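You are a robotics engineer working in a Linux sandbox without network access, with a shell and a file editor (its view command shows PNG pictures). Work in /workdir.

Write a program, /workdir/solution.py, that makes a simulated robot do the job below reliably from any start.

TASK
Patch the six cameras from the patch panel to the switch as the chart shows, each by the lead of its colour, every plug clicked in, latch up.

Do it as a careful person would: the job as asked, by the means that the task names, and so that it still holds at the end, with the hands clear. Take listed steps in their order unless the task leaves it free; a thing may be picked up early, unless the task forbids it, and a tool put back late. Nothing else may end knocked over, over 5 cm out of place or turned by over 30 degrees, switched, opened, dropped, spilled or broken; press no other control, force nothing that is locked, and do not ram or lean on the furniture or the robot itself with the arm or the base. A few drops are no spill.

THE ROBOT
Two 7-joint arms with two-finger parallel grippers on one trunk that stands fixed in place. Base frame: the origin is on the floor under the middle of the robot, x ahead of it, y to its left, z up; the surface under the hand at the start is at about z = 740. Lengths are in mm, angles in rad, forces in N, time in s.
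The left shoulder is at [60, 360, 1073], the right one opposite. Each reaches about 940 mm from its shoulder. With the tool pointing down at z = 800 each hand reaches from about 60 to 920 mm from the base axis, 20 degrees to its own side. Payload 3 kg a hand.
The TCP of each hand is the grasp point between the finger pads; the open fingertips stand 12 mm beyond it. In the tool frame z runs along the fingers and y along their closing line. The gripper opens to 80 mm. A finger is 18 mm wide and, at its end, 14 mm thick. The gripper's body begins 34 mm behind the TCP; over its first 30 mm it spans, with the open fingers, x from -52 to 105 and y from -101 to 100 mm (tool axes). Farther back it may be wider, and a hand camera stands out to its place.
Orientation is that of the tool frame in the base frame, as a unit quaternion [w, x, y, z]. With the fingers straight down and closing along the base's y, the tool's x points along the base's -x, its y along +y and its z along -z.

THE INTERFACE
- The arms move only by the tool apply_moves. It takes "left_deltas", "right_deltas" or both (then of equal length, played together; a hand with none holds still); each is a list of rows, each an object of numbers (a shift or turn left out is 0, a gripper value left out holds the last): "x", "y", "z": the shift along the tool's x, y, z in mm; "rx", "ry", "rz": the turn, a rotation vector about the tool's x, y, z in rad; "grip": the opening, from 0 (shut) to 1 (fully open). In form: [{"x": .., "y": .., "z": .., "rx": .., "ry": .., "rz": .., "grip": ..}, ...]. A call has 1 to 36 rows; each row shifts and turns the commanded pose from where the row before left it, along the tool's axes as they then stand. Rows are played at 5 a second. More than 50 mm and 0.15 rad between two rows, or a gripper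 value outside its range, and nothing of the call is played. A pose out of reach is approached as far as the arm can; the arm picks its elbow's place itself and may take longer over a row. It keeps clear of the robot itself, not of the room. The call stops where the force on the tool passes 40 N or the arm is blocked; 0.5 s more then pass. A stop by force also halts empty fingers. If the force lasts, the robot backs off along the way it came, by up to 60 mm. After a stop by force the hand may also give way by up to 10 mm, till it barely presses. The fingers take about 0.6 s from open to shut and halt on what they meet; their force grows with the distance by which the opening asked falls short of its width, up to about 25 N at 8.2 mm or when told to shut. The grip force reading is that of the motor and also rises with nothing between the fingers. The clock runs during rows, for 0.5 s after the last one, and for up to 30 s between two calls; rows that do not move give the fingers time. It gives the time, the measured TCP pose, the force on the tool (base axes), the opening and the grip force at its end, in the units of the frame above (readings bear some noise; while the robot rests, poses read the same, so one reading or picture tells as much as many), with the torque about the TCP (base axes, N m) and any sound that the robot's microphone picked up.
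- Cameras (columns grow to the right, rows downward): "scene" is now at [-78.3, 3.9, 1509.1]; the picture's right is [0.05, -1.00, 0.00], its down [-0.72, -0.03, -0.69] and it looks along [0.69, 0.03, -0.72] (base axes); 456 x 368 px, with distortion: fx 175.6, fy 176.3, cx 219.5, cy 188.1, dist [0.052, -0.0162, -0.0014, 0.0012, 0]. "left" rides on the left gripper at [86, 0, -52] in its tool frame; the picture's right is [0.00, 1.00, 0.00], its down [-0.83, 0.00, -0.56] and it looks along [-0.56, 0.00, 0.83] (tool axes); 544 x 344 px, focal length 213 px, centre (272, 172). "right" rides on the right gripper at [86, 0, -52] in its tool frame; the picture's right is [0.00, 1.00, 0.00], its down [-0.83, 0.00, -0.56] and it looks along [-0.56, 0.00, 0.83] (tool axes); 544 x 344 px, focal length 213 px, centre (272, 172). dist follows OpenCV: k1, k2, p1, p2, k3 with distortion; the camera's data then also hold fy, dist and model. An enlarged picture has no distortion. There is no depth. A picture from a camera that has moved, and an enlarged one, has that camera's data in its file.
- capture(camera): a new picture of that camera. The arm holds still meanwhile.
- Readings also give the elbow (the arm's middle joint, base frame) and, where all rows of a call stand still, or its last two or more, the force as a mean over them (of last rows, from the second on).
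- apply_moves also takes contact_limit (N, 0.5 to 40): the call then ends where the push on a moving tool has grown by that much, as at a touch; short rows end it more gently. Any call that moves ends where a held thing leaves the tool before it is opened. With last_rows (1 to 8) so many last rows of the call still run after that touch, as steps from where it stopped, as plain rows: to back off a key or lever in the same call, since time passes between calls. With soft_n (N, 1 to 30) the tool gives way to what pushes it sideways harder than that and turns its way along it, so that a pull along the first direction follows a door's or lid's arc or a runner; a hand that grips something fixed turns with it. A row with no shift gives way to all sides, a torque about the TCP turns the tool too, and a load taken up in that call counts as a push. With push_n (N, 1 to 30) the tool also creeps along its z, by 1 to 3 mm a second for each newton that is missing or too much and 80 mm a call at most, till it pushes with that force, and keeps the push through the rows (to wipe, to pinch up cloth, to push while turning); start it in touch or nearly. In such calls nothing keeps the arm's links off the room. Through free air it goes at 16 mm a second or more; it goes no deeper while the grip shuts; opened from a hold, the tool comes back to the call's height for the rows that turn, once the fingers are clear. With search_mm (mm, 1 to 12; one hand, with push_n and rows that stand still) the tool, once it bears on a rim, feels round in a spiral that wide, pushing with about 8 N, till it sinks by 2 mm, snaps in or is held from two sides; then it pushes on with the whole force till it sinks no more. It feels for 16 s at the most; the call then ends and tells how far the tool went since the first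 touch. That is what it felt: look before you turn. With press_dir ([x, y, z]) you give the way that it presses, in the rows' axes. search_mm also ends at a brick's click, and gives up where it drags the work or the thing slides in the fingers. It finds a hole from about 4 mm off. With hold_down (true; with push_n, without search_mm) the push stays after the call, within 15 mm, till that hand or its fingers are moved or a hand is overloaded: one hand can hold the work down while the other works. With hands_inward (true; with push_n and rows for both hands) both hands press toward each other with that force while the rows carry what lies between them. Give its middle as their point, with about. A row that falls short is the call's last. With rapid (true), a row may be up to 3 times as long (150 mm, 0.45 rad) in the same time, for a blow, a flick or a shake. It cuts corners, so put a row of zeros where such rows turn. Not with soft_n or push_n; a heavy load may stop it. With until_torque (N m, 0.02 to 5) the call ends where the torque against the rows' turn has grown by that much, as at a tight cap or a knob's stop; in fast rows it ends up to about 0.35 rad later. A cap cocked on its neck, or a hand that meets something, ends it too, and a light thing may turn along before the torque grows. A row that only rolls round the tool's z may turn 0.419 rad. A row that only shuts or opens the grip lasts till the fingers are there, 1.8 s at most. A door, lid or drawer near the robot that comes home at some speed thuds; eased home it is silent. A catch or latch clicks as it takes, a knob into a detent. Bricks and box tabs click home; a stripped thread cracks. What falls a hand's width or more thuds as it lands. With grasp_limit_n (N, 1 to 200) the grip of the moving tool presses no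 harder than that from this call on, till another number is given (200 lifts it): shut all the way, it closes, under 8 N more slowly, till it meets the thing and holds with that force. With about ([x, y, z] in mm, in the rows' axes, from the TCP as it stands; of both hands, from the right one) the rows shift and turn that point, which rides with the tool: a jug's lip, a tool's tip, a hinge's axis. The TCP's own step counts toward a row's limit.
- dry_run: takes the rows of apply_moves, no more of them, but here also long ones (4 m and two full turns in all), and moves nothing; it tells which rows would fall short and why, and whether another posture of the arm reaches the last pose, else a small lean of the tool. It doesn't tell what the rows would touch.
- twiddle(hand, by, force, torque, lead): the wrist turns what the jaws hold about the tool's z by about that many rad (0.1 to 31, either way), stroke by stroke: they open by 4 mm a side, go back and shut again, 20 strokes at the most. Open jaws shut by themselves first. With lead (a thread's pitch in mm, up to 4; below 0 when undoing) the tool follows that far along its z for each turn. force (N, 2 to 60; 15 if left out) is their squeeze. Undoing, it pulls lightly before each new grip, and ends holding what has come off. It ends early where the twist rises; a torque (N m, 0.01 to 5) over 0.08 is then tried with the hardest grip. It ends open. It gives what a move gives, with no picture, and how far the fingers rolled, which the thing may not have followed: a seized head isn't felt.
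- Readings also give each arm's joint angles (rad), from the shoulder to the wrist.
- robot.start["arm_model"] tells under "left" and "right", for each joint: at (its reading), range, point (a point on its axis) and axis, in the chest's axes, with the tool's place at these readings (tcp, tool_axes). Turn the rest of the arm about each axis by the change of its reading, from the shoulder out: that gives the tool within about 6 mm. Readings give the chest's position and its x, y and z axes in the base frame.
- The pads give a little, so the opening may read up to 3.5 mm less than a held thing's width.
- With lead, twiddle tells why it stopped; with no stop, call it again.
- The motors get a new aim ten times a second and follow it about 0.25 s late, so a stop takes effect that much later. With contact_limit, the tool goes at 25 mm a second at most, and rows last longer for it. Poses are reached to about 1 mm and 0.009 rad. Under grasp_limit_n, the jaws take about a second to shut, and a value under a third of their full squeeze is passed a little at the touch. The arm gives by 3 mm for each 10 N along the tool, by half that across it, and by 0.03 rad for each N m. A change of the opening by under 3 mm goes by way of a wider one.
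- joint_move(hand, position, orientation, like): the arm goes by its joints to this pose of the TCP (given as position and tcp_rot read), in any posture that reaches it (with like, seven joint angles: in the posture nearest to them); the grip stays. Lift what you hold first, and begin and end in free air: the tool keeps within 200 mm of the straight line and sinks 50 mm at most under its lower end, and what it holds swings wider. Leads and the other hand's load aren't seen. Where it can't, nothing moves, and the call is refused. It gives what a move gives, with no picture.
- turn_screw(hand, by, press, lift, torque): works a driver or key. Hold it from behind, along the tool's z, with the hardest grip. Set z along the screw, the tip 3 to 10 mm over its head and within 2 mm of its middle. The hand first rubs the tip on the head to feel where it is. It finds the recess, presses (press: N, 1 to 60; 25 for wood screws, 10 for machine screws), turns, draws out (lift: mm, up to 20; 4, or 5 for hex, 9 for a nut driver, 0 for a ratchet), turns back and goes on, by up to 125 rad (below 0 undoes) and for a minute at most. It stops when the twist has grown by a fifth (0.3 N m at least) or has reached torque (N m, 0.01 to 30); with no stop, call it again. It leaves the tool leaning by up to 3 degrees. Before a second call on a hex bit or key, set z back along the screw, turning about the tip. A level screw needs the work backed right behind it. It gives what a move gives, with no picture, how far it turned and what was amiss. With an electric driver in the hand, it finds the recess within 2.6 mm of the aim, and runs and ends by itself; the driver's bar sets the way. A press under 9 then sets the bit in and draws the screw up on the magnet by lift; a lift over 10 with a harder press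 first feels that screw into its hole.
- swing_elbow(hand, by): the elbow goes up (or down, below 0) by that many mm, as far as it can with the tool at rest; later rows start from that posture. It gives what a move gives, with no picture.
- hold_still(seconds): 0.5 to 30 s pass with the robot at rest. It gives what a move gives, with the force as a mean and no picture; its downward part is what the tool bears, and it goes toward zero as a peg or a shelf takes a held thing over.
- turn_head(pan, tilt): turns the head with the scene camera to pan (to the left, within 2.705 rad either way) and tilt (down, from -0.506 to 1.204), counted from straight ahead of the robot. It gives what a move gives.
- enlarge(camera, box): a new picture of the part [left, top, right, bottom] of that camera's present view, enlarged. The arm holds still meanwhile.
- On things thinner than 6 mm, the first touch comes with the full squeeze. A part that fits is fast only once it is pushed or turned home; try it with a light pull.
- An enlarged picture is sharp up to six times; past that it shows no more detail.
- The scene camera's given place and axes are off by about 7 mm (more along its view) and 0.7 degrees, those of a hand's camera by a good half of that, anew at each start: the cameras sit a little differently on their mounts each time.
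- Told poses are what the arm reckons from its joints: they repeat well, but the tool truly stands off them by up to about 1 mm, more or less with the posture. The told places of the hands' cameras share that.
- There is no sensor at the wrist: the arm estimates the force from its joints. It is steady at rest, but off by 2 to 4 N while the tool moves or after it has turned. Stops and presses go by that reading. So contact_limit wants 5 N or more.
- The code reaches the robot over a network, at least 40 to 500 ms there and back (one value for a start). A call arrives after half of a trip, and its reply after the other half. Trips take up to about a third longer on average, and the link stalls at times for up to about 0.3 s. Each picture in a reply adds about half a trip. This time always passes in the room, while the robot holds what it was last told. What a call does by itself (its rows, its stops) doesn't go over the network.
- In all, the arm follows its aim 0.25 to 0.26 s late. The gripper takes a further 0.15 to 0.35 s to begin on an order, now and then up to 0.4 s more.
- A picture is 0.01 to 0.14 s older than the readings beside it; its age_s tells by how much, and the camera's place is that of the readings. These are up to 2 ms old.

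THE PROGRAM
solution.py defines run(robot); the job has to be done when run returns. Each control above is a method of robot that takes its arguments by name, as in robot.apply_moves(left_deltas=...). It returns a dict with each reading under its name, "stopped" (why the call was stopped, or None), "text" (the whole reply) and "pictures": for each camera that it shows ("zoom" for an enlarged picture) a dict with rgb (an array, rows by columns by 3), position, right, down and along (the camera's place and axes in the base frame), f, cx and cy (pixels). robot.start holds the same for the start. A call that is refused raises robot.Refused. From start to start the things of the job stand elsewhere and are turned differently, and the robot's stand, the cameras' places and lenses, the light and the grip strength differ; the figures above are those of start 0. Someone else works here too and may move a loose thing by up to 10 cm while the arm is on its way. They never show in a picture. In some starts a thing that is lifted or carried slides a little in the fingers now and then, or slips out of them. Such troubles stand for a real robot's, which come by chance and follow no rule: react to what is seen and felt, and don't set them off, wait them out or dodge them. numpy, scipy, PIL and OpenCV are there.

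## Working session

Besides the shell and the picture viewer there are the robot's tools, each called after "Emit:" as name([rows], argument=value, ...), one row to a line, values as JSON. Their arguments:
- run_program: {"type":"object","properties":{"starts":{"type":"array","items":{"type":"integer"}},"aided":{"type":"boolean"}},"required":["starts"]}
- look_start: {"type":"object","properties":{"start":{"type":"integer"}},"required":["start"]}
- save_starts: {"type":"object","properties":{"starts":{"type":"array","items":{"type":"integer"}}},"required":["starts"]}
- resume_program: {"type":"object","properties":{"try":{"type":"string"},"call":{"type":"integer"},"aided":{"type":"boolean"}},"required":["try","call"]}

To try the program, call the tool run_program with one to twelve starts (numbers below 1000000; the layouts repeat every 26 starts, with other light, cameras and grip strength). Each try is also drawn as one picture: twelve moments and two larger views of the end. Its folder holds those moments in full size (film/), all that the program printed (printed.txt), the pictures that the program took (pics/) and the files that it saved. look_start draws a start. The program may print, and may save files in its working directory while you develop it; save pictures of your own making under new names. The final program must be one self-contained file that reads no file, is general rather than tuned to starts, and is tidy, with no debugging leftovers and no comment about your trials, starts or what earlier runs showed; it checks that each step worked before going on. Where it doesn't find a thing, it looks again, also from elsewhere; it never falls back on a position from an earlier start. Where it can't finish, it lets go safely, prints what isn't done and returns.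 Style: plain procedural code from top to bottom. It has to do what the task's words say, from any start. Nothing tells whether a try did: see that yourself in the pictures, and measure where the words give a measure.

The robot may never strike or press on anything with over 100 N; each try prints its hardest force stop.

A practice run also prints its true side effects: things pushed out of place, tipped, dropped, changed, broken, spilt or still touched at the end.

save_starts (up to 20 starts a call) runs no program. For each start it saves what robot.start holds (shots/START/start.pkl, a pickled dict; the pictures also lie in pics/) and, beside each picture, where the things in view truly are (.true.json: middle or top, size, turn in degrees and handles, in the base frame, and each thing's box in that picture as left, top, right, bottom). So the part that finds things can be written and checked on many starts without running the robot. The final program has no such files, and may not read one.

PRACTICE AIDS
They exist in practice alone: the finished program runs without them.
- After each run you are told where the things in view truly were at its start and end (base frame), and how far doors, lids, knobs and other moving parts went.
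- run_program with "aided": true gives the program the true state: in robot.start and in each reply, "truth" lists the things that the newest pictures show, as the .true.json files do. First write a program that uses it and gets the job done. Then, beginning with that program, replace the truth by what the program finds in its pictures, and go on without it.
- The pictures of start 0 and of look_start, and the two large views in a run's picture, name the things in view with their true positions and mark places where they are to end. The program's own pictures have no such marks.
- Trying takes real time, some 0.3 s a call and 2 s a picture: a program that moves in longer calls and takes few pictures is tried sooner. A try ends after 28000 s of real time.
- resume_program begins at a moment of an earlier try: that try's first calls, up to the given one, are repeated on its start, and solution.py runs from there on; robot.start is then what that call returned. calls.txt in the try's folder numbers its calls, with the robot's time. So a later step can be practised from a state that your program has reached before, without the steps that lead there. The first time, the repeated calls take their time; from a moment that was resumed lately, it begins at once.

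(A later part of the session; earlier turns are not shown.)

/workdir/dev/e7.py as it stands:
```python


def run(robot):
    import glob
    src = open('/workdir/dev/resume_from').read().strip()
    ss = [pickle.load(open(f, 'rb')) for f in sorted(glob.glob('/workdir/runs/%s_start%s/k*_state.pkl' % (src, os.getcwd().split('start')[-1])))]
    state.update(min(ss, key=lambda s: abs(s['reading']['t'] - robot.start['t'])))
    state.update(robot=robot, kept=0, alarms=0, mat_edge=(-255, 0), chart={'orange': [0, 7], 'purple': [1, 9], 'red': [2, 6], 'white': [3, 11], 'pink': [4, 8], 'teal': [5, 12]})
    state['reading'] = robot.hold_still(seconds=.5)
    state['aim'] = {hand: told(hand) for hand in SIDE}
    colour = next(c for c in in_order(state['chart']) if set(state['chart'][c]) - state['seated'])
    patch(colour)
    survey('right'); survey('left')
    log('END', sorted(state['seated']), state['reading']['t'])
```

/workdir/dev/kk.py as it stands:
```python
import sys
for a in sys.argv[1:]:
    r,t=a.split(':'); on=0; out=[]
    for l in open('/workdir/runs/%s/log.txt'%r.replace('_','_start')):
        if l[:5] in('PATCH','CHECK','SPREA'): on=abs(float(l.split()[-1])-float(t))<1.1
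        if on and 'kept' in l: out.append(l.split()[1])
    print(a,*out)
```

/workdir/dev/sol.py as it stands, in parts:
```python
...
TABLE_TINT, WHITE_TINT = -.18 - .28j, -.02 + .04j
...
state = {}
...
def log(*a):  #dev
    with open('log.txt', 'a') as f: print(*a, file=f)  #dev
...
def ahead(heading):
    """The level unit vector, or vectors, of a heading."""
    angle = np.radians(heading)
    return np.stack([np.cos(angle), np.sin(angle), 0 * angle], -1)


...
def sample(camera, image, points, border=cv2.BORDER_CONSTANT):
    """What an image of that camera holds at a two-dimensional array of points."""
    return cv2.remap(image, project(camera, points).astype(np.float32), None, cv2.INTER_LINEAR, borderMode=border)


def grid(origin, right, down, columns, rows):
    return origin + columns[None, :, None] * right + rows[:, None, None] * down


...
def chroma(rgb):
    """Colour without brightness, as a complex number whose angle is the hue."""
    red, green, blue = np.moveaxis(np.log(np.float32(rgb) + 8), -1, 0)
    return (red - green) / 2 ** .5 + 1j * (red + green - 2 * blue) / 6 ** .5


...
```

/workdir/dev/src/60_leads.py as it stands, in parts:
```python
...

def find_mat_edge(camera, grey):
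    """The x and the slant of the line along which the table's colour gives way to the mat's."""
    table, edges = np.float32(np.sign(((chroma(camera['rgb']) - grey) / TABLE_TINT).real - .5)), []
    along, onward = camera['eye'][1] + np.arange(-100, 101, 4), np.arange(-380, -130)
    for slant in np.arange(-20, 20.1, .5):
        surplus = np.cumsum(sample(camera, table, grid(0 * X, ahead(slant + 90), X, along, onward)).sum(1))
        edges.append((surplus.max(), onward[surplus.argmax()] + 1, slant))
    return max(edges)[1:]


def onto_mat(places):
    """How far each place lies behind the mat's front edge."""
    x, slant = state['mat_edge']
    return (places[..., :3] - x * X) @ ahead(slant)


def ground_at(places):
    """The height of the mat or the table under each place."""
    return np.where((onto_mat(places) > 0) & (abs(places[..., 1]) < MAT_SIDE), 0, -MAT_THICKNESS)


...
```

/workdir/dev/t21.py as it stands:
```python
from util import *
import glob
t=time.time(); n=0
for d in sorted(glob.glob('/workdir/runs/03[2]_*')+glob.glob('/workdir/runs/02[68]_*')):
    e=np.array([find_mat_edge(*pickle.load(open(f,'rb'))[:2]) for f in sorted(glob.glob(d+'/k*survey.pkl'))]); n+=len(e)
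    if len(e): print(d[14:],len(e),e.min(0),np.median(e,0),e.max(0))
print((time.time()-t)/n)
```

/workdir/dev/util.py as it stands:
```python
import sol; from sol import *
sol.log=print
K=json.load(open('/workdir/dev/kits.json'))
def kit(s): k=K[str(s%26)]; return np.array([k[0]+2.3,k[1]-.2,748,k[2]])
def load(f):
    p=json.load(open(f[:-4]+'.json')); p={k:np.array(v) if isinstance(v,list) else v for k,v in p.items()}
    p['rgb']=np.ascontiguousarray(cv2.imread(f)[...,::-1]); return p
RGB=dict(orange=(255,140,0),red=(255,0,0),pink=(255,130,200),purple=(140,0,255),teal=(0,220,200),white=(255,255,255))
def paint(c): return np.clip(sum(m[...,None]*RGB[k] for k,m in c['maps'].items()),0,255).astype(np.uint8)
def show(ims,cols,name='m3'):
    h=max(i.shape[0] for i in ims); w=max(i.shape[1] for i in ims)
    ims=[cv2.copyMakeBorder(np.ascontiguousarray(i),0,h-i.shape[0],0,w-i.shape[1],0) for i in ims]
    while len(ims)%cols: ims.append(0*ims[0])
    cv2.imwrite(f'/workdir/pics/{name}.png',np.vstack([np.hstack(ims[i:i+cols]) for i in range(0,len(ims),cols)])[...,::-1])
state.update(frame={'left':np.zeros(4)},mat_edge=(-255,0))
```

```bash
cd /workdir/dev; python3 - <<'E'
from ed import sub
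s=open('src/60_leads.py').read(); i=s.index('def find_mat_edge'); j=s.index('def ground_at')
open('src/60_leads.py','w').write(s[:i]+'''def find_mat_edge(camera, grey):
    """The line along which the table's colour gives way to the mat's: a place on it, and its slant."""
    table, edges = np.float32(np.sign(((chroma(camera['rgb']) - grey) / TABLE_TINT).real - .5)), []
    for slant in np.arange(-20, 20.1, .5):
        places = grid(camera['eye'] * Y, ahead(slant + 90), X, np.arange(-100, 101, 4), np.arange(-380, -130))
        surplus = np.cumsum(sample(camera, table, places).sum(1))
        edges.append((surplus.max(), places[surplus.argmax()].mean(0) + X, slant))
    return max(edges, key=lambda edge: edge[0])[1:]


def onto_mat(places):
    """How far each place lies behind the mat's front edge."""
    on_edge, slant = state['mat_edge']
    return (places[..., :3] - on_edge) @ ahead(slant)


'''+s[j:])
E
sed -i "s/mat_edge=(-255, *0)/mat_edge=(-255 * X, 0)/" util.py e7.py; python3 build.py inj2.py; sed -i "s/find_mat_edge(\*pickle.load(open(f,'rb'))\[:2\])/np.hstack(find_mat_edge(*pickle.load(open(f,'rb'))[:2]))[[0,3]]/" t21.py; python3 t21.py
```

```text
1259 lines
026_start21 147 [-256.    -0.5] [-255.    0.] [-254.     0.5]
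026_start22 113 [-255.    -0.5] [-255.    0.] [-254.     0.5]
026_start23 49 [-257.    -0.5] [-255.    -0.5] [-249.    0.]
026_start24 63 [-256.   -1.] [-255.    0.] [-254.     0.5]
026_start25 139 [-256.    -0.5] [-255.    0.] [-254.     0.5]
028_start21 21 [-256.    -0.5] [-255.    0.] [-254.    0.]
032_start156 37 [-255.    -0.5] [-254.    0.] [-253.     0.5]
032_start28 36 [-255.    -0.5] [-254.    0.] [-252.     0.5]
032_start29 36 [-256.    -0.5] [-256.    0.] [-255.     0.5]
032_start31 37 [-255.    -0.5] [-254.    0.] [-253.     0.5]
032_start33 38 [-257.    0.] [-256.    0.] [-255.     0.5]
032_start36 36 [-255.    -0.5] [-254.    0.] [-254.     0.5]
032_start38 38 [-257.    -0.5] [-256.    0.] [-255.     0.5]
032_start39 36 [-255.    -0.5] [-255.    0.] [-255.     0.5]
032_start53 36 [-255.    0.] [-254.    0.] [-254.     0.5]
0.03443052403611539
```

Emit:
run_program(starts=[30,40,41,42,43,44,45,46])

```text
start 30: the program ran to its end; ended at 3003 s after 1811 calls; force stops 0; side effects: none; picture: runs/033_start30/film.png
truly, at the start (base frame, mm): orange patch lead middle [650.0, -225.0, 751.0]; first orange patch plug middle [627.0, -83.0, 753.0], turned 1.0 degrees; second orange patch plug middle [669.0, -83.0, 753.0], turned 1.0 degrees; purple patch lead middle [574.0, 161.0, 751.0]; first purple patch plug middle [555.0, 19.0, 753.0], turned -179.0 degrees; second purple patch plug middle [597.0, 20.0, 753.0], turned -179.0 degrees; red patch lead middle [720.0, -224.0, 751.0]; first red patch plug middle [697.0, -82.0, 753.0], turned 1.0 degrees; second red patch plug middle [739.0, -82.0, 753.0], turned 1.0 degrees; white patch lead middle [644.0, 162.0, 751.0]; first white patch plug middle [625.0, 20.0, 753.0],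 turned -179.0 degrees; second white patch plug middle [667.0, 21.0, 753.0], turned -179.0 degrees; pink patch lead middle [714.0, 163.0, 751.0]; first pink patch plug middle [695.0, 21.0, 753.0], turned -179.0 degrees; second pink patch plug middle [737.0, 22.0, 753.0], turned -179.0 degrees; teal patch lead middle [580.0, -226.0, 751.0]
truly, at the end (base frame, mm): orange patch lead middle [653.0, 48.0, 770.0]; first orange patch plug middle [782.0, 162.0, 786.0], turned -89.0 degrees; second orange patch plug middle [786.0, -54.0, 786.0], turned -89.0 degrees; purple patch lead middle [657.0, 21.0, 772.0]; first purple patch plug middle [787.0, -110.0, 786.0], turned -89.0 degrees; second purple patch plug middle [783.0, 134.0, 786.0], turned -89.0 degrees; red patch lead middle [647.0, 36.0, 766.0]; first red patch plug middle [783.0, 106.0, 786.0], turned -89.0 degrees; second red patch plug middle [785.0, -26.0, 786.0], turned -89.0 degrees; white patch lead middle [658.0, -47.0, 769.0]; first white patch plug middle [788.0, -166.0, 786.0], turned -89.0 degrees; second white patch plug middle [784.0, 78.0, 786.0], turned -89.0 degrees; pink patch lead middle [583.0, 43.0, 762.0]; first pink patch plug middle [422.0, -70.0, 748.0], turned 31.0 degrees; second pink patch plug middle [784.0, 50.0, 786.0], turned -89.0 degrees; teal patch lead middle [536.0, -35.0, 753.0]
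Not done: the teal lead is not in panel jack 6, counted from the left.
Not done: the pink lead is not in switch port 3, counted from the left.
Not done: the teal lead is not in switch port 7, counted from the left.

start 40: the program ran to its end; ended at 1599 s after 840 calls; force stops 0; side effects: none; picture: runs/033_start40/film.png
truly, at the start (base frame, mm): orange patch lead middle [601.0, -264.0, 751.0]; first orange patch plug middle [584.0, -121.0, 753.0], turned -2.0 degrees; second orange patch plug middle [626.0, -123.0, 753.0], turned -2.0 degrees; purple patch lead middle [543.0, 125.0, 751.0]; first purple patch plug middle [518.0, -16.0, 753.0], turned 178.0 degrees; second purple patch plug middle [560.0, -17.0, 753.0], turned 178.0 degrees; red patch lead middle [671.0, -266.0, 751.0]; first red patch plug middle [654.0, -124.0, 753.0], turned -2.0 degrees; second red patch plug middle [696.0, -125.0, 753.0], turned -2.0 degrees; white patch lead middle [613.0, 123.0, 751.0]; first white patch plug middle [588.0, -18.0, 753.0], turned 178.0 degrees; second white patch plug middle [630.0, -20.0, 753.0], turned 178.0 degrees; pink patch lead middle [684.0, 120.0, 751.0]; first pink patch plug middle [658.0, -20.0, 753.0], turned 178.0 degrees; second pink patch plug middle [700.0, -22.0, 753.0], turned 178.0 degrees; teal patch lead middle [531.0, -261.0, 751.0]
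truly, at the end (base frame, mm): orange patch lead middle [632.0, 16.0, 773.0]; first orange patch plug middle [743.0, -99.0, 786.0], turned -92.0 degrees; second orange patch plug middle [750.0, 117.0, 786.0], turned -92.0 degrees; purple patch lead middle [618.0, -22.0, 772.0]; first purple patch plug middle [741.0, -155.0, 786.0], turned -92.0 degrees; second purple patch plug middle [750.0, 89.0, 786.0], turned -92.0 degrees; red patch lead middle [619.0, -13.0, 767.0]; first red patch plug middle [744.0, -71.0, 786.0], turned -92.0 degrees; second red patch plug middle [749.0, 61.0, 786.0], turned -92.0 degrees; white patch lead middle [616.0, -85.0, 769.0]; first white patch plug middle [740.0, -211.0, 786.0], turned -92.0 degrees; second white patch plug middle [748.0, 33.0, 786.0], turned -92.0 degrees; pink patch lead middle [608.0, -49.0, 766.0]; first pink patch plug middle [742.0, -127.0, 786.0], turned -92.0 degrees; second pink patch plug middle [747.0, 5.0, 786.0], turned -92.0 degrees; teal patch lead middle [611.0, -128.0, 770.0]
All six leads are patched; every plug is fast and shows in its jack.

start 41: the program ran to its end; ended at 1791 s after 938 calls; force stops 0; side effects: none; picture: runs/033_start41/film.png
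truly, at the start (base frame, mm): orange patch lead middle [601.0, -322.0, 751.0]; first orange patch plug middle [577.0, -181.0, 753.0], turned 1.0 degrees; second orange patch plug middle [619.0, -180.0, 753.0], turned 1.0 degrees; purple patch lead middle [523.0, 63.0, 751.0]; first purple patch plug middle [505.0, -79.0, 753.0], turned -179.0 degrees; second purple patch plug middle [547.0, -78.0, 753.0], turned -179.0 degrees; red patch lead middle [671.0, -321.0, 751.0]; first red patch plug middle [647.0, -180.0, 753.0], turned 1.0 degrees; second red patch plug middle [689.0, -179.0, 753.0], turned 1.0 degrees; white patch lead middle [593.0, 64.0, 751.0]; first white patch plug middle [575.0, -78.0, 753.0], turned -179.0 degrees; second white patch plug middle [617.0, -77.0, 753.0], turned -179.0 degrees; pink patch lead middle [663.0, 66.0, 751.0]; first pink patch plug middle [645.0, -76.0, 753.0], turned -179.0 degrees; second pink patch plug middle [687.0, -75.0, 753.0], turned -179.0 degrees; teal patch lead middle [531.0, -324.0, 751.0]
truly, at the end (base frame, mm): orange patch lead middle [602.0, -53.0, 770.0]; first orange patch plug middle [730.0, 66.0, 786.0], turned -89.0 degrees; second orange patch plug middle [734.0, -150.0, 786.0], turned -89.0 degrees; purple patch lead middle [604.0, -79.0, 775.0]; first purple patch plug middle [736.0, -206.0, 786.0], turned -89.0 degrees; second purple patch plug middle [731.0, 38.0, 786.0], turned -89.0 degrees; red patch lead middle [595.0, -62.0, 767.0]; first red patch plug middle [731.0, 10.0, 786.0], turned -89.0 degrees; second red patch plug middle [734.0, -122.0, 786.0], turned -89.0 degrees; white patch lead middle [606.0, -143.0, 770.0]; first white patch plug middle [737.0, -262.0, 786.0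], turned -89.0 degrees; second white patch plug middle [732.0, -18.0, 786.0], turned -89.0 degrees; pink patch lead middle [596.0, -108.0, 766.0]; first pink patch plug middle [735.0, -178.0, 786.0], turned -89.0 degrees; second pink patch plug middle [732.0, -46.0, 786.0], turned -89.0 degrees; teal patch lead middle [604.0, -188.0, 770.0]
All six leads are patched; every plug is fast and shows in its jack.

start 42: the program ran to its end; ended at 1507 s after 892 calls; force stops 1, the hardest at 40 N; side effects: none; picture: runs/033_start42/film.png
truly, at the start (base frame, mm): orange patch lead middle [638.0, -170.0, 751.0]; first orange patch plug middle [620.0, -28.0, 753.0], turned -1.0 degrees; second orange patch plug middle [662.0, -29.0, 753.0], turned -1.0 degrees; purple patch lead middle [576.0, 218.0, 751.0]; first purple patch plug middle [552.0, 77.0, 753.0], turned 179.0 degrees; second purple patch plug middle [594.0, 76.0, 753.0], turned 179.0 degrees; red patch lead middle [708.0, -171.0, 751.0]; first red patch plug middle [690.0, -29.0, 753.0], turned -1.0 degrees; second red patch plug middle [732.0, -30.0, 753.0], turned -1.0 degrees; white patch lead middle [646.0, 217.0, 751.0]; first white patch plug middle [622.0, 76.0, 753.0], turned 179.0 degrees; second white patch plug middle [664.0, 75.0, 753.0], turned 179.0 degrees; pink patch lead middle [716.0, 215.0, 751.0]; first pink patch plug middle [692.0, 74.0, 753.0], turned 179.0 degrees; second pink patch plug middle [734.0, 73.0, 753.0], turned 179.0 degrees; teal patch lead middle [568.0, -168.0, 751.0]
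truly, at the end (base frame, mm): orange patch lead middle [650.0, 102.0, 770.0]; first orange patch plug middle [783.0, 213.0, 786.0], turned -91.0 degrees; second orange patch plug middle [779.0, -3.0, 786.0], turned -91.0 degrees; purple patch lead middle [652.0, 75.0, 776.0]; first purple patch plug middle [778.0, -59.0, 786.0], turned -91.0 degrees; second purple patch plug middle [782.0, 185.0, 786.0], turned -91.0 degrees; red patch lead middle [643.0, 96.0, 766.0]; first red patch plug middle [782.0, 157.0, 786.0], turned -91.0 degrees; second red patch plug middle [779.0, 25.0, 786.0], turned -91.0 degrees; white patch lead middle [651.0, 7.0, 772.0]; first white patch plug middle [777.0, -115.0, 786.0], turned -91.0 degrees; second white patch plug middle [781.0, 129.0, 786.0], turned -91.0 degrees; pink patch lead middle [642.0, 28.0, 769.0]; first pink patch plug middle [778.0, -31.0, 786.0], turned -91.0 degrees; second pink patch plug middle [781.0, 101.0, 786.0], turned -91.0 degrees; teal patch lead middle [647.0, -33.0, 771.0]
All six leads are patched; every plug is fast and shows in its jack.

start 43: the program ran to its end; ended at 1769 s after 940 calls; force stops 0; side effects: none; picture: runs/033_start43/film.png
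truly, at the start (base frame, mm): orange patch lead middle [616.0, -226.0, 751.0]; first orange patch plug middle [593.0, -85.0, 753.0], turned 1.0 degrees; second orange patch plug middle [635.0, -85.0, 753.0], turned 1.0 degrees; purple patch lead middle [540.0, 159.0, 751.0]; first purple patch plug middle [521.0, 17.0, 753.0], turned -179.0 degrees; second purple patch plug middle [563.0, 18.0, 753.0], turned -179.0 degrees; red patch lead middle [686.0, -225.0, 751.0]; first red patch plug middle [663.0, -84.0, 753.0], turned 1.0 degrees; second red patch plug middle [705.0, -84.0, 753.0], turned 1.0 degrees; white patch lead middle [610.0, 160.0, 751.0]; first white patch plug middle [591.0, 18.0, 753.0], turned -179.0 degrees; second white patch plug middle [633.0, 19.0, 753.0], turned -179.0 degrees; pink patch lead middle [680.0, 161.0, 751.0]; first pink patch plug middle [661.0, 19.0, 753.0], turned -179.0 degrees; second pink patch plug middle [703.0, 20.0, 753.0], turned -179.0 degrees; teal patch lead middle [546.0, -228.0, 751.0]
truly, at the end (base frame, mm): orange patch lead middle [618.0, 49.0, 771.0]; first orange patch plug middle [749.0, 161.0, 786.0], turned -89.0 degrees; second orange patch plug middle [752.0, -55.0, 786.0], turned -89.0 degrees; purple patch lead middle [622.0, 9.0, 774.0]; first purple patch plug middle [752.0, -111.0, 786.0], turned -89.0 degrees; second purple patch plug middle [749.0, 133.0, 786.0], turned -89.0 degrees; red patch lead middle [613.0, 34.0, 766.0]; first red patch plug middle [749.0, 105.0, 786.0], turned -89.0 degrees; second red patch plug middle [751.0, -27.0, 786.0], turned -89.0 degrees; white patch lead middle [623.0, -47.0, 769.0]; first white patch plug middle [753.0, -167.0, 786.0], turned -89.0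 degrees; second white patch plug middle [750.0, 77.0, 786.0], turned -89.0 degrees; pink patch lead middle [614.0, -12.0, 766.0]; first pink patch plug middle [752.0, -83.0, 786.0], turned -89.0 degrees; second pink patch plug middle [750.0, 49.0, 786.0], turned -89.0 degrees; teal patch lead middle [621.0, -95.0, 769.0]
All six leads are patched; every plug is fast and shows in its jack.

start 44: the program ran to its end; ended at 1402 s after 828 calls; force stops 0; side effects: none; picture: runs/033_start44/film.png
truly, at the start (base frame, mm): orange patch lead middle [594.0, -215.0, 751.0]; first orange patch plug middle [577.0, -72.0, 753.0], turned -2.0 degrees; second orange patch plug middle [619.0, -74.0, 753.0], turned -2.0 degrees; purple patch lead middle [536.0, 174.0, 751.0]; first purple patch plug middle [511.0, 33.0, 753.0], turned 178.0 degrees; second purple patch plug middle [553.0, 32.0, 753.0], turned 178.0 degrees; red patch lead middle [664.0, -217.0, 751.0]; first red patch plug middle [647.0, -75.0, 753.0], turned -2.0 degrees; second red patch plug middle [689.0, -76.0, 753.0], turned -2.0 degrees; white patch lead middle [606.0, 172.0, 751.0]; first white patch plug middle [581.0, 31.0, 753.0], turned 178.0 degrees; second white patch plug middle [623.0, 30.0, 753.0], turned 178.0 degrees; pink patch lead middle [676.0, 169.0, 751.0]; first pink patch plug middle [650.0, 29.0, 753.0], turned 178.0 degrees; second pink patch plug middle [692.0, 27.0, 753.0], turned 178.0 degrees; teal patch lead middle [524.0, -212.0, 751.0]
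truly, at the end (base frame, mm): orange patch lead middle [608.0, 59.0, 770.0]; first orange patch plug middle [743.0, 166.0, 786.0], turned -92.0 degrees; second orange patch plug middle [736.0, -50.0, 786.0], turned -92.0 degrees; purple patch lead middle [610.0, 26.0, 773.0]; first purple patch plug middle [734.0, -106.0, 786.0], turned -92.0 degrees; second purple patch plug middle [742.0, 138.0, 786.0], turned -92.0 degrees; red patch lead middle [602.0, 47.0, 766.0]; first red patch plug middle [741.0, 110.0, 786.0], turned -92.0 degrees; second red patch plug middle [737.0, -22.0, 786.0], turned -92.0 degrees; white patch lead middle [609.0, -35.0, 769.0]; first white patch plug middle [733.0, -162.0, 786.0], turned -92.0 degrees; second white patch plug middle [740.0, 82.0, 786.0], turned -92.0 degrees; pink patch lead middle [600.0, -1.0, 766.0]; first pink patch plug middle [735.0, -78.0, 786.0], turned -92.0 degrees; second pink patch plug middle [739.0, 54.0, 786.0], turned -92.0 degrees; teal patch lead middle [604.0, -83.0, 769.0]
All six leads are patched; every plug is fast and shows in its jack.

start 45: the program ran to its end; ended at 1599 s after 878 calls; force stops 0; side effects: none; picture: runs/033_start45/film.png
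truly, at the start (base frame, mm): orange patch lead middle [639.0, -177.0, 751.0]; first orange patch plug middle [620.0, -35.0, 753.0], turned -1.0 degrees; second orange patch plug middle [662.0, -36.0, 753.0], turned -1.0 degrees; purple patch lead middle [575.0, 211.0, 751.0]; first purple patch plug middle [552.0, 70.0, 753.0], turned 179.0 degrees; second purple patch plug middle [594.0, 69.0, 753.0], turned 179.0 degrees; red patch lead middle [709.0, -178.0, 751.0]; first red patch plug middle [690.0, -36.0, 753.0], turned -1.0 degrees; second red patch plug middle [732.0, -37.0, 753.0], turned -1.0 degrees; white patch lead middle [645.0, 210.0, 751.0]; first white patch plug middle [622.0, 69.0, 753.0], turned 179.0 degrees; second white patch plug middle [664.0, 68.0, 753.0], turned 179.0 degrees; pink patch lead middle [715.0, 209.0, 751.0]; first pink patch plug middle [692.0, 67.0, 753.0], turned 179.0 degrees; second pink patch plug middle [734.0, 67.0, 753.0], turned 179.0 degrees; teal patch lead middle [569.0, -176.0, 751.0]
truly, at the end (base frame, mm): orange patch lead middle [649.0, 99.0, 770.0]; first orange patch plug middle [782.0, 206.0, 786.0], turned -91.0 degrees; second orange patch plug middle [779.0, -10.0, 786.0], turned -91.0 degrees; purple patch lead middle [652.0, 64.0, 773.0]; first purple patch plug middle [779.0, -66.0, 786.0], turned -91.0 degrees; second purple patch plug middle [782.0, 178.0, 786.0], turned -91.0 degrees; red patch lead middle [643.0, 85.0, 766.0]; first red patch plug middle [782.0, 150.0, 786.0], turned -91.0 degrees; second red patch plug middle [780.0, 18.0, 786.0], turned -91.0 degrees; white patch lead middle [657.0, 8.0, 764.0]; first white patch plug middle [778.0, -122.0, 786.0], turned -91.0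 degrees; second white patch plug middle [781.0, 122.0, 786.0], turned -91.0 degrees; pink patch lead middle [643.0, 38.0, 766.0]; first pink patch plug middle [779.0, -38.0, 786.0], turned -91.0 degrees; second pink patch plug middle [781.0, 94.0, 786.0], turned -91.0 degrees; teal patch lead middle [647.0, -43.0, 770.0]
All six leads are patched; every plug is fast and shows in its jack.

start 46: the program ran to its end; ended at 1882 s after 1035 calls; force stops 0; side effects: none; picture: runs/033_start46/film.png
truly, at the start (base frame, mm): orange patch lead middle [584.0, -223.0, 751.0]; first orange patch plug middle [569.0, -81.0, 753.0], turned -2.0 degrees; second orange patch plug middle [611.0, -83.0, 753.0], turned -2.0 degrees; purple patch lead middle [530.0, 166.0, 751.0]; first purple patch plug middle [503.0, 25.0, 753.0], turned 178.0 degrees; second purple patch plug middle [545.0, 23.0, 753.0], turned 178.0 degrees; red patch lead middle [654.0, -226.0, 751.0]; first red patch plug middle [639.0, -84.0, 753.0], turned -2.0 degrees; second red patch plug middle [681.0, -86.0, 753.0], turned -2.0 degrees; white patch lead middle [600.0, 163.0, 751.0]; first white patch plug middle [573.0, 22.0, 753.0], turned 178.0 degrees; second white patch plug middle [615.0, 21.0, 753.0], turned 178.0 degrees; pink patch lead middle [670.0, 160.0, 751.0]; first pink patch plug middle [643.0, 19.0, 753.0], turned 178.0 degrees; second pink patch plug middle [685.0, 18.0, 753.0], turned 178.0 degrees; teal patch lead middle [514.0, -220.0, 751.0]
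truly, at the end (base frame, mm): orange patch lead middle [603.0, 49.0, 770.0]; first orange patch plug middle [739.0, 156.0, 786.0], turned -92.0 degrees; second orange patch plug middle [729.0, -60.0, 786.0], turned -92.0 degrees; purple patch lead middle [605.0, 23.0, 774.0]; first purple patch plug middle [727.0, -116.0, 786.0], turned -92.0 degrees; second purple patch plug middle [738.0, 128.0, 786.0], turned -92.0 degrees; red patch lead middle [596.0, 39.0, 768.0]; first red patch plug middle [736.0, 100.0, 786.0], turned -92.0 degrees; second red patch plug middle [731.0, -32.0, 786.0], turned -92.0 degrees; white patch lead middle [602.0, -44.0, 770.0]; first white patch plug middle [725.0, -172.0, 786.0], turned -92.0 degrees; second white patch plug middle [735.0, 72.0, 786.0], turned -92.0 degrees; pink patch lead middle [594.0, -10.0, 767.0]; first pink patch plug middle [728.0, -88.0, 786.0], turned -92.0 degrees; second pink patch plug middle [734.0, 44.0, 786.0], turned -92.0 degrees; teal patch lead middle [597.0, -89.0, 770.0]
All six leads are patched; every plug is fast and shows in its jack.
```

```bash
cd /workdir/dev; python3 story.py '033*' | sed 's/ste.*spi spi |/…|/' ; python3 story.py '033*' | grep -o "^033[^|]*" | grep INJ
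```

```text
033_start30 …| pi4,8@472 | pi8@519 INJECTSHIFT [33.  27.2  0.  -1.6] CAUGHT_SHIFT NOPLUG(12.5) FOLLOW[-33.6, -27.4, 0.0, 1.6, 0.98] | pi8@576 NOTAKE | pi8@610 LAY | pi8@649 fit42 NOTAKE | pi8@679 fit44 LAY | pi8@717 LAY | pi8@754 LAY | pi8@791 LAY | pi8@828 LAY | re2,6@866 | re2@903 LAY | re2@944 | wh3,11@989 LAY NOCABLE | wh3,11@1013 LAY | wh3,11@1046 | wh11@1095 LAY | wh11@1134 INJECT8 NOPLUG(0.0) jack11(2,0.09) | wh11@1194 NOHOLD fit40 LAY | wh11@1258 | or0,7@1307 | or0@1346 LAY | or0@1387 | te5,12@1433 INJECT7 NOPLUG(0.0) jack12(-14,0.00) | te5,12@1488 LAY | te5,12@1525 LAY | te5,12@1556 LAY | te5,12@1585 x | te5@1661 x x x x NOPLUG(12.5) FOLLOW[1.2, 0.2, 0.0, 0.1, 0.98] | te5@1780 x NOPLUG(12.5) | te5@1862 NOTAKE | te5@1900 LAY | te5@1938 NOTAKE | pu1,9@1968 | pu9@2005 | CHECK@2050 FOLLOW[1.3, 0.5, 0.0, 0.0, 0.98] jack5(2,0.00) jack8(2,0.00) jack12(-9,0.77) x | pi8@2126 LAY | pi8@2164 fit27 LAY | pi8@2203 LAY | pi8@2242 fit35 LAY | pi8@2282 fit39 LAY | pi8@2322 fit42 LAY | pi8@2362 fit36 NOTAKE | pi8@2393 fit37 LAY | pi8@2432 LAY | pi8@2470 fit44 NOTAKE | te5,12@2498 NOHOLD LAY | te5,12@2543 NOTAKE | te5,12@2571 LAY | te5,12@2623 LAY | te5,12@2654 LAY | te5,12@2684 fit43 LAY | te5,12@2728 x x x x NOPLUG(12.5) FOLLOW[2.2, 0.2, 0.0, 0.1, 0.98] | CHECK@2873 FOLLOW[2.0, 0.2, 0.0, 0.1, 0.98] jack5(2,0.00) jack8(2,0.00) jack12(-14,0.00) | CHECK@2934 FOLLOW[2.2, 0.4, 0.0, 0.1, 0.98] jack5(-14,0.00) jack8(2,0.00) jack12(-14,0.00) | END@3003

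033_start40 …| pi4,8@505 INJECT6 thud NOPLUG(0.0) jack4(2,0.01) | pi4,8@562 NOHOLD LAY | pi4,8@594 | pi8@641 | re2,6@692 INJECTSHIFT [ 65.1 -34.5   0.   -0.4] CAUGHT_SHIFT NOTAKE | re2,6@712 CAUGHT_SHIFT FOLLOW[-64.5, 35.0, 0.0, 0.4, 0.92] LAY | re2,6@775 | re2@819 | wh3,11@870 | wh11@918 | or0,7@972 INJECTSHIFT [-35.1 -26.1   0.    3.7] CAUGHT_SHIFT NOPLUG(12.5) FOLLOW[35.1, 25.7, 0.0, -3.6, 0.94] | or0,7@1034 | or0@1090 LAY | or0@1138 INJECT6 NOPLUG(0.0) jack0(2,0.01) | or0@1197 LAY | or0@1253 | te5,12@1305 | te5@1356 | pu1,9@1407 | pu9@1453 CAUGHT | CHECK@1508 | END@1599

033_start41 …| pi4,8@493 | pi8@543 | re2,6@600 | re2@644 LAY | re2@692 | wh3,11@746 | wh11@793 | or0,7@842 SLIP | or0@887 LAY INJECTSHIFT [ 49.7 -69.3   0.   -2.4] CAUGHT_SHIFT NOCABLE | or0@911 CAUGHT_SHIFT FOLLOW[-49.1, 69.2, 0.0, 2.4, 0.73] LAY | or0@982 INJECTSHIFT [-46.8 -35.1   0.   -2.6] CAUGHT_SHIFT NOPLUG(12.6) FOLLOW[47.0, 34.9, 0.0, 2.6, 0.94] | or0@1054 | te5,12@1114 INJECT8 NOPLUG(0.0) jack12(-14,0.00) | te5,12@1179 NOHOLD LAY | te5,12@1225 NOTAKE | te5,12@1247 LAY | te5,12@1281 x | te5@1327 | pu1,9@1375 INJECT8 NOPLUG(0.0) jack1(2,0.00) | pu1,9@1424 NOHOLD LAY | pu1,9@1472 LAY | pu1,9@1507 | pu9@1550 x NOPLUG(12.3) | pu9@1648 | CHECK@1703 | END@1791

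033_start42 …| pi4,8@457 | pi8@510 INJECTSHIFT [61.6 41.4  0.   7.6] CAUGHT_SHIFT NOPLUG(12.5) FOLLOW[-61.2, -41.1, 0.0, -7.7, 0.95] | pi8@570 | re2,6@624 | re2@673 LAY INJECTSHIFT [ 17.9 -77.7   0.   -6. ] CAUGHT_SHIFT NOCABLE | re2@694 CAUGHT_SHIFT FOLLOW[-17.9, 77.5, 0.0, 5.9, 0.78] LAY | re2@757 | wh3,11@806 INJECT7 NOPLUG(0.0) jack3(2,0.06) | wh3,11@850 NOHOLD LAY | wh3,11@892 | wh11@931 INJECT7 NOPLUG(0.0) jack11(2,0.08) | wh11@987 fit11 PULL LAY OOR OOR OOR | wh11@1067 | or0,7@1118 | or0@1158 LAY | or0@1199 | te5,12@1249 | te5@1299 | pu1,9@1343 | pu9@1384 | CHECK@1430 | END@1507

033_start43 …| pi4,8@458 INJECT9 NOPLUG(0.0) FOLLOW[1.5, 0.2, 0.0, -0.2, 0.97] jack4(-14,0.08) | pi4,8@510 NOHOLD LAY | pi4,8@536 NOHOLD LAY INJECTSHIFT [10.3 64.1  0.   4. ] CAUGHT_SHIFT | pi4,8@556 CAUGHT_SHIFT FOLLOW[-8.9, -63.9, 0.0, -4.2, 0.97] NOHOLD LAY | pi4,8@602 NOHOLD LAY | pi4,8@630 | pi8@674 x | re2,6@728 x x | re2@817 LAY | re2@860 INJECT7 NOPLUG(0.0) jack2(2,0.00) | re2@915 x NOPLUG(12.5) FOLLOW[1.5, 0.0, 0.0, -0.1, 0.95] | re2@1013 | wh3,11@1074 | wh11@1115 INJECTSHIFT [-48.3  15.4   0.    7.3] CAUGHT_SHIFT NOPLUG(12.9) FOLLOW[47.3, -15.4, 0.0, -7.0, 0.98] | wh11@1180 | or0,7@1233 | or0@1274 LAY | or0@1318 | te5,12@1368 | te5@1417 | pu1,9@1462 x NOPLUG(8.0) FOLLOW[2.0, 0.1, 0.0, -0.2, 0.97] | pu1,9@1544 LAY | pu1,9@1587 | pu9@1642 | CHECK@1688 FOLLOW[2.0, 0.1, 0.0, -0.2, 0.97] | END@1769

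033_start44 …| pi4,8@480 | pi8@525 | re2,6@568 | re2@607 LAY | re2@648 INJECT6 NOPLUG(0.0) jack2(2,0.00) | re2@702 x | wh3,11@764 | wh11@806 | or0,7@851 | or0@890 LAY | or0@932 | te5,12@983 INJECT7 NOPLUG(0.0) jack12(-14,0.00) | te5,12@1044 LAY | te5,12@1082 INJECTSHIFT [-54.  -48.5   0.    7.3] CAUGHT_SHIFT NOPLUG(12.6) FOLLOW[53.9, 48.4, 0.0, -7.2, 0.95] | te5,12@1138 | te5@1194 | pu1,9@1241 | pu9@1281 | CHECK@1326 | END@1402

033_start45 …| pi4,8@437 INJECTSHIFT [-83.8  -5.4   0.    4.5] CAUGHT_SHIFT NOTAKE | pi4,8@461 CAUGHT_SHIFT FOLLOW[84.1, 5.2, 0.0, -4.4, 0.98] LAY | pi4,8@504 | pi8@542 | re2,6@585 | re2@626 LAY | re2@666 | wh3,11@716 SLIP | wh11@758 | or0,7@805 INJECT9 NOPLUG(0.0) jack7(2,0.04) | or0,7@856 NOHOLD LAY CAUGHT_SHIFT NOCABLE | or0,7@879 NOHOLD LAY CAUGHT_SHIFT NOCABLE | or0,7@905 NOHOLD LAY CAUGHT_SHIFT NOCABLE | or0,7@933 NOHOLD LAY | or0,7@983 | or0@1027 INJECT8 NOPLUG(0.0) jack0(2,0.05) | or0@1080 NOHOLD LAY | or0@1140 | te5,12@1189 | te5@1242 | pu1,9@1287 SLIP | pu9@1330 INJECTSHIFT [-23.6 -43.8   0.    2. ] x x x x NOPLUG(12.6) FOLLOW[24.8, 44.2, 0.0, -2.1, 0.97] | pu9@1469 | CHECK@1521 | END@1599

033_start46 …| pi4,8@436 | pi8@481 INJECT8 NOPLUG(0.0) jack8(-14,0.00) | pi8@536 NOHOLD LAY | pi8@585 INJECT9 NOPLUG(0.0) jack8(-14,0.17) | pi8@651 NOHOLD LAY | pi8@701 | re2,6@751 | re2@788 LAY INJECTSHIFT [-15.3 -16.1   0.    4.4] CAUGHT_SHIFT NOCABLE | re2@809 CAUGHT_SHIFT FOLLOW[15.6, 16.5, 0.0, -4.3, 0.96] LAY | re2@870 x x x x NOPLUG(12.7) | re2@1031 x x x x | wh3,11@1136 LAY NOCABLE | wh3,11@1178 LAY | wh3,11@1209 | wh11@1246 INJECTSHIFT [ -0.5 -58.5   0.    6.1] CAUGHT_SHIFT NOPLUG(12.7) FOLLOW[2.2, 58.6, 0.0, -6.3, 0.96] | wh11@1308 x NOPLUG(12.3) | wh11@1411 | or0,7@1461 | or0@1500 LAY | or0@1541 | te5,12@1590 LAY | te5,12@1630 | te5@1673 |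 pu1,9@1722 | pu9@1760 | CHECK@1804 | END@1882

033_start30 ste ste sor sor sor sre INJECTSHIFT [ 13.3 -64.    0.    5.9] CAUGHT_SHIFT CAUGHT_SHIFT FOLLOW[-13.1, 64.0, 0.0, -5.9, 0.97] sre sre spu spu swh swh spi spi 
033_start44 ste ste sor INJECTSHIFT [51.  83.   0.   5.7] CAUGHT_SHIFT NOCABLE CAUGHT_SHIFT FOLLOW[-51.1, -82.8, 0.0, -5.8, 0.93] sor sor sre sre spu spu swh swh spi spi 
```

```bash
cd /workdir/dev; cat > fl.py <<'E'
import glob,re,sys,numpy as np
np.set_printoptions(precision=1,suppress=True)
for f in sorted(glob.glob('/workdir/runs/%s/log.txt'%sys.argv[1].replace('_','_start'))):
    seq=[]; ok={}
    for l in open(f):
        if l.startswith('PATCH'): t=l.split()[-1]
        if l.startswith('  inspected'): ins=np.array(re.findall(r'-?[\d.]+',l)[:6],float)
        if l.startswith('  FELT'):
            v=np.array(re.findall(r'-?[\d.]+',l),float); seq.append(('T' if 'True' in l else 'F')+','.join('%.0f'%a for a in v[1:4])); h=l.split()[1]
            if 'True' in l: ok.setdefault(h[0]+'%d'%abs(v[0]),[]).append(v[1:4])
        if l.startswith(('  DONE','  FAILED to plug')):
            if len(seq)>1 or seq and seq[0][0]=='F': print(' ',t,h[0],int(v[0]),'z,rise,roll',ins[[2,4,5]],*seq,*l.split()[:-3][-2:],l.split()[0])
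            seq=[]
    print(f[14:27],*['%s %s'%(k,np.mean(v,0)) for k,v in sorted(ok.items())])
E
python3 fl.py '033*'; python3 seg.py 033_30 548 720 f | grep -v "seen\|250 0 \|250 -0 \| 125 \| 300 \|glance" | cut -c1-130 | head -60; python3 kk.py 033_30:576 033_30:610 033_30:649 033_30:717 033_30:791 033_30:1661 033_30:1862
```

```text
  1585.2 r 0 z,rise,roll [-0.4 -3.6  0. ] F-2,-0,-1 12.5 12.5 DONE
  1661.4 l -180 z,rise,roll [ -3.8 -10.    0. ] T1,0,-0 F-13,1,-0 F-13,1,1 F-13,-4,-5 F-12,1,-3 12.5 12.5 FAILED
  1779.7 l -180 z,rise,roll [ -3. -14.   6.] F-12,1,0 13.7 12.5 FAILED
  2727.9 r 0 z,rise,roll [ 0.  -1.5  3.1] F-3,3,-0 F-7,-1,6 F-9,-7,-9 F-7,0,5 F-7,-1,2 12.9 12.5 FAILED
033_start30/l l0 [-1.1  0.3  0.8] l180 [-0.8  0.2 -0.7] r0 [2.4 0.1 0.1] r180 [ 1.7  0.  -0.3]
033_start40/l l0 [2.5 0.  0.3] l180 [ 1.5 -0.  -0.2] r0 [-2.7  0.1  0.3] r180 [ 0.4 -0.  -0. ]
  1281.2 r 0 z,rise,roll [-1.9 -0.1 -6. ] F1,1,2 12.6 12.6 DONE
  1550.3 r 180 z,rise,roll [-3.4 -2.2  0. ] F1,1,2 12.6 12.3 FAILED
033_start41/l l0 [-0.5  0.4  0.8] l180 [-0.5  0.8 -0.2] r0 [ 1.5 -0.4 -0.1] r180 [-0.3  0.1 -0.8]
033_start42/l l0 [ 2.2 -0.1  0.5] l180 [ 0.7  0.1 -0.3] r0 [-0.5 -1.1 -0.5] r180 [ 1.  -0.4 -0.4]
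  674.5 r 180 z,rise,roll [4.2 0.  0. ] F-1,-1,-2 12.5 12.5 DONE
  728.5 r 0 z,rise,roll [4.6 0.  0. ] F-12,1,-2 F-12,5,-1 T0,-0,-1 12.5 12.5 DONE
  914.8 l 0 z,rise,roll [ 8. -7.  0.] F-4,1,-2 12.9 12.5 FAILED
  1462.4 l 0 z,rise,roll [-1.1 -2.9  0. ] F-26,1,-2 12.9 8.0 FAILED
033_start43/l l0 [-0.   0.2  0.7] l180 [-0.5 -0.2 -0.9] r0 [ 0.5 -0.4 -0.2] r180 [-0.4 -0.3 -0.5]
  701.6 l 0 z,rise,roll [5.8 0.  0. ] F2,0,2 12.6 12.6 DONE
033_start44/l l0 [ 2.7 -0.2 -0.8] l180 [ 0.8  0.1 -0.7] r0 [-1.1  0.4  0.1] r180 [ 2.   0.2 -0.5]
  1330.5 r 180 z,rise,roll [-3.4 -1.8  0. ] F-19,1,0 F8,3,8 F-12,-2,5 F-19,0,-0 12.6 12.6 FAILED
033_start45/l l0 [-0.3 -0.   0.8] l180 [ 1.5 -0.1  0. ] r0 [ 1.5  0.  -0.5] r180 [ 1.3 -0.3 -0.7]
  869.9 l -180 z,rise,roll [-3.4 -2.6  0. ] F-9,1,3 F-9,-2,5 F-8,-4,7 F-3,-1,-10 12.7 12.7 FAILED
  1031.3 l -180 z,rise,roll [-2.2 -2.2  0. ] F-10,1,-2 F1,0,-3 F-10,0,-2 F3,0,-2 12.7 12.7 DONE
  1307.8 r 180 z,rise,roll [-4.1 -2.1  0. ] F-10,-0,2 12.7 12.3 FAILED
033_start46/l l0 [ 0.3 -0.1 -0. ] l180 [ 0.6 -0.3 -1.5] r0 [ 1.9 -0.2  0. ] r180 [ 0.6 -0.4 -0.6]
 r 559.2 [-399 -1 100 25 -8] F[-1 0 -2] w 12.5
 r 563.7 [-399 -1 6 25 -8] F[-1 1 1] w 12.5
 r 564.9 [-399 -1 6 25 -8] F[-0 1 1] w 25.7
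 r 566.2 [-392 -14 9 25 -8] F[-0 0 0] w 55.8
 r 567.8 [-392 -14 27 25 -8] F[1 -0 -1] w 55.8
 r 568.9 [-393 -14 27 25 -8] F[1 -0 -1] w 69.4
 r 570.3 [-393 -14 100 25 -8] F[0 0 -0] w 69.4
 l 575.8 [-200 -20 200 0 30] F[1 -1 1] w 79.6
 FOLLOW [-33.6 -27.4 0. 1.6] 0.98
PATCH pink [8] t 575.8
 hold ('right', 180, 8) jack 8
 inspected pink [-370. -6.5 -3. -160. -13. -2.9] fit 0.45 guess [-371.5 -7.1 -160. ]
 crowding 0.00
 r 600.0 [-371 -7 100 20 5] F[1 1 -1] w 22.2
 r 601.5 [-371 -7 28 20 5] F[-0 1 0] w 22.2
 r 603.5 [-371 -7 6 20 5] F[0 0 -0] w 22.2
 r 604.4 [-371 -7 6 20 5] F[0 0 0] w 9.0
 FAILED to take; width 9.0
 r 605.5 [-371 -7 6 20 5] F[0 0 -0] w 26.1
 r 607.1 [-371 -7 24 20 5] F[1 -1 0] w 26.1
 r 608.8 [-371 -7 24 20 5] F[1 -0 0] w 70.2
 r 610.1 [-371 -6 100 20 5] F[2 0 -0] w 70.2
PATCH pink [8] t 610.1
 hold ('right', 180, 8) jack 8
 inspected pink [-369.8 -6.7 -1.9 -163.7 -3.8 -69. ] fit 0.47 guess [-371.4 -8.6 -160. ]
 crowding 0.00
 cable 13 [ 0 1 2 3 4 5 6 7 8 9 10 21] [-339.3 2.5 -1.7 -160.7]
 r 629.8 [-339 2 100 19 0] F[0 -1 -0] w 14.0
 r 631.2 [-339 2 27 19 -0] F[0 -2 1] w 14.0
 r 633.2 [-339 2 5 19 0] F[-0 -0 -0] w 14.0
 r 634.1 [-339 2 5 19 0] F[0 -0 -1] w 3.5
 r 636.5 [-339 2 50 19 -0] F[0 1 -1] w 3.5
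 r 637.7 [-353 12 50 22 0] F[1 -0 0] w 3.5
 r 639.0 [-366 22 50 25 -0] F[0 -0 -0] w 3.5
 r 640.2 [-379 32 50 28 0] F[-0 -1 -0] w 3.5
 r 643.0 [-379 32 5 28 -0] F[-1 0 1] w 3.5
 r 644.2 [-379 32 5 28 -0] F[-2 0 1] w 25.4
 r 645.3 [-376 27 8 28 -0] F[-1 1 -0] w 37.4
 r 646.9 [-376 27 26 28 -0] F[1 1 0] w 37.4
 r 648.0 [-376 27 26 28 -0] F[1 1 1] w 69.4
 r 649.4 [-376 27 100 28 -0] F[0 0 1] w 69.4
PATCH pink [8] t 649.4
 hold ('right', 180, 8) jack 8
 inspected pink [-405.4 16.5 -4.1 -163.3 -13. 0. ] fit 0.42 guess [-406.2 14.1 -160. ]
 crowding 0.00
 r 668.8 [-406 16 100 17 5] F[0 0 0] w 22.2
 r 670.3 [-406 16 28 17 5] F[-0 0 1] w 22.2
 r 672.2 [-406 16 6 17 5] F[0 2 -1] w 22.2
 r 673.2 [-406 16 6 17 5] F[1 2 -1] w 9.0
 FAILED to take; width 9.0
 r 674.3 [-406 16 6 17 5] F[1 2 -1] w 25.7
 r 675.9 [-406 16 24 17 5] F[-1 -1 0] w 25.7
 r 677.2 [-406 16 24 17 5] F[-1 -2 -0] w 70.2
 r 678.6 [-407 16 100 17 5] F[-1 -1 0] w 70.2
PATCH pink [8] t 678.6
 hold ('right', 180, 8) jack 8
 inspected pink [-407.4 15.7 -2.6 -161.5 -2.5 0. ] fit 0.44 guess [-407.7 17.1 -170. ]
 crowding 0.00
 cable 13 [ 0 1 2 3 4 5 6 7 8 9 10 11] [-377. 25.5 -3. -164.5]
 r 698.1 [-377 26 100 16 -0] F[-1 -1 1] w 14.0
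033_30:576 k052_state k053_survey k054_inspect_pink
033_30:610 k055_state k056_survey k057_inspect_pink
033_30:649 k058_state k059_survey k060_inspect_pink
033_30:717 k064_state k065_survey k066_inspect_pink
033_30:791 k070_state k071_survey k072_inspect_pink
033_30:1661 k138_state k139_survey k140_inspect_teal k141_follow
033_30:1862 k146_state k147_survey k148_inspect_teal
```

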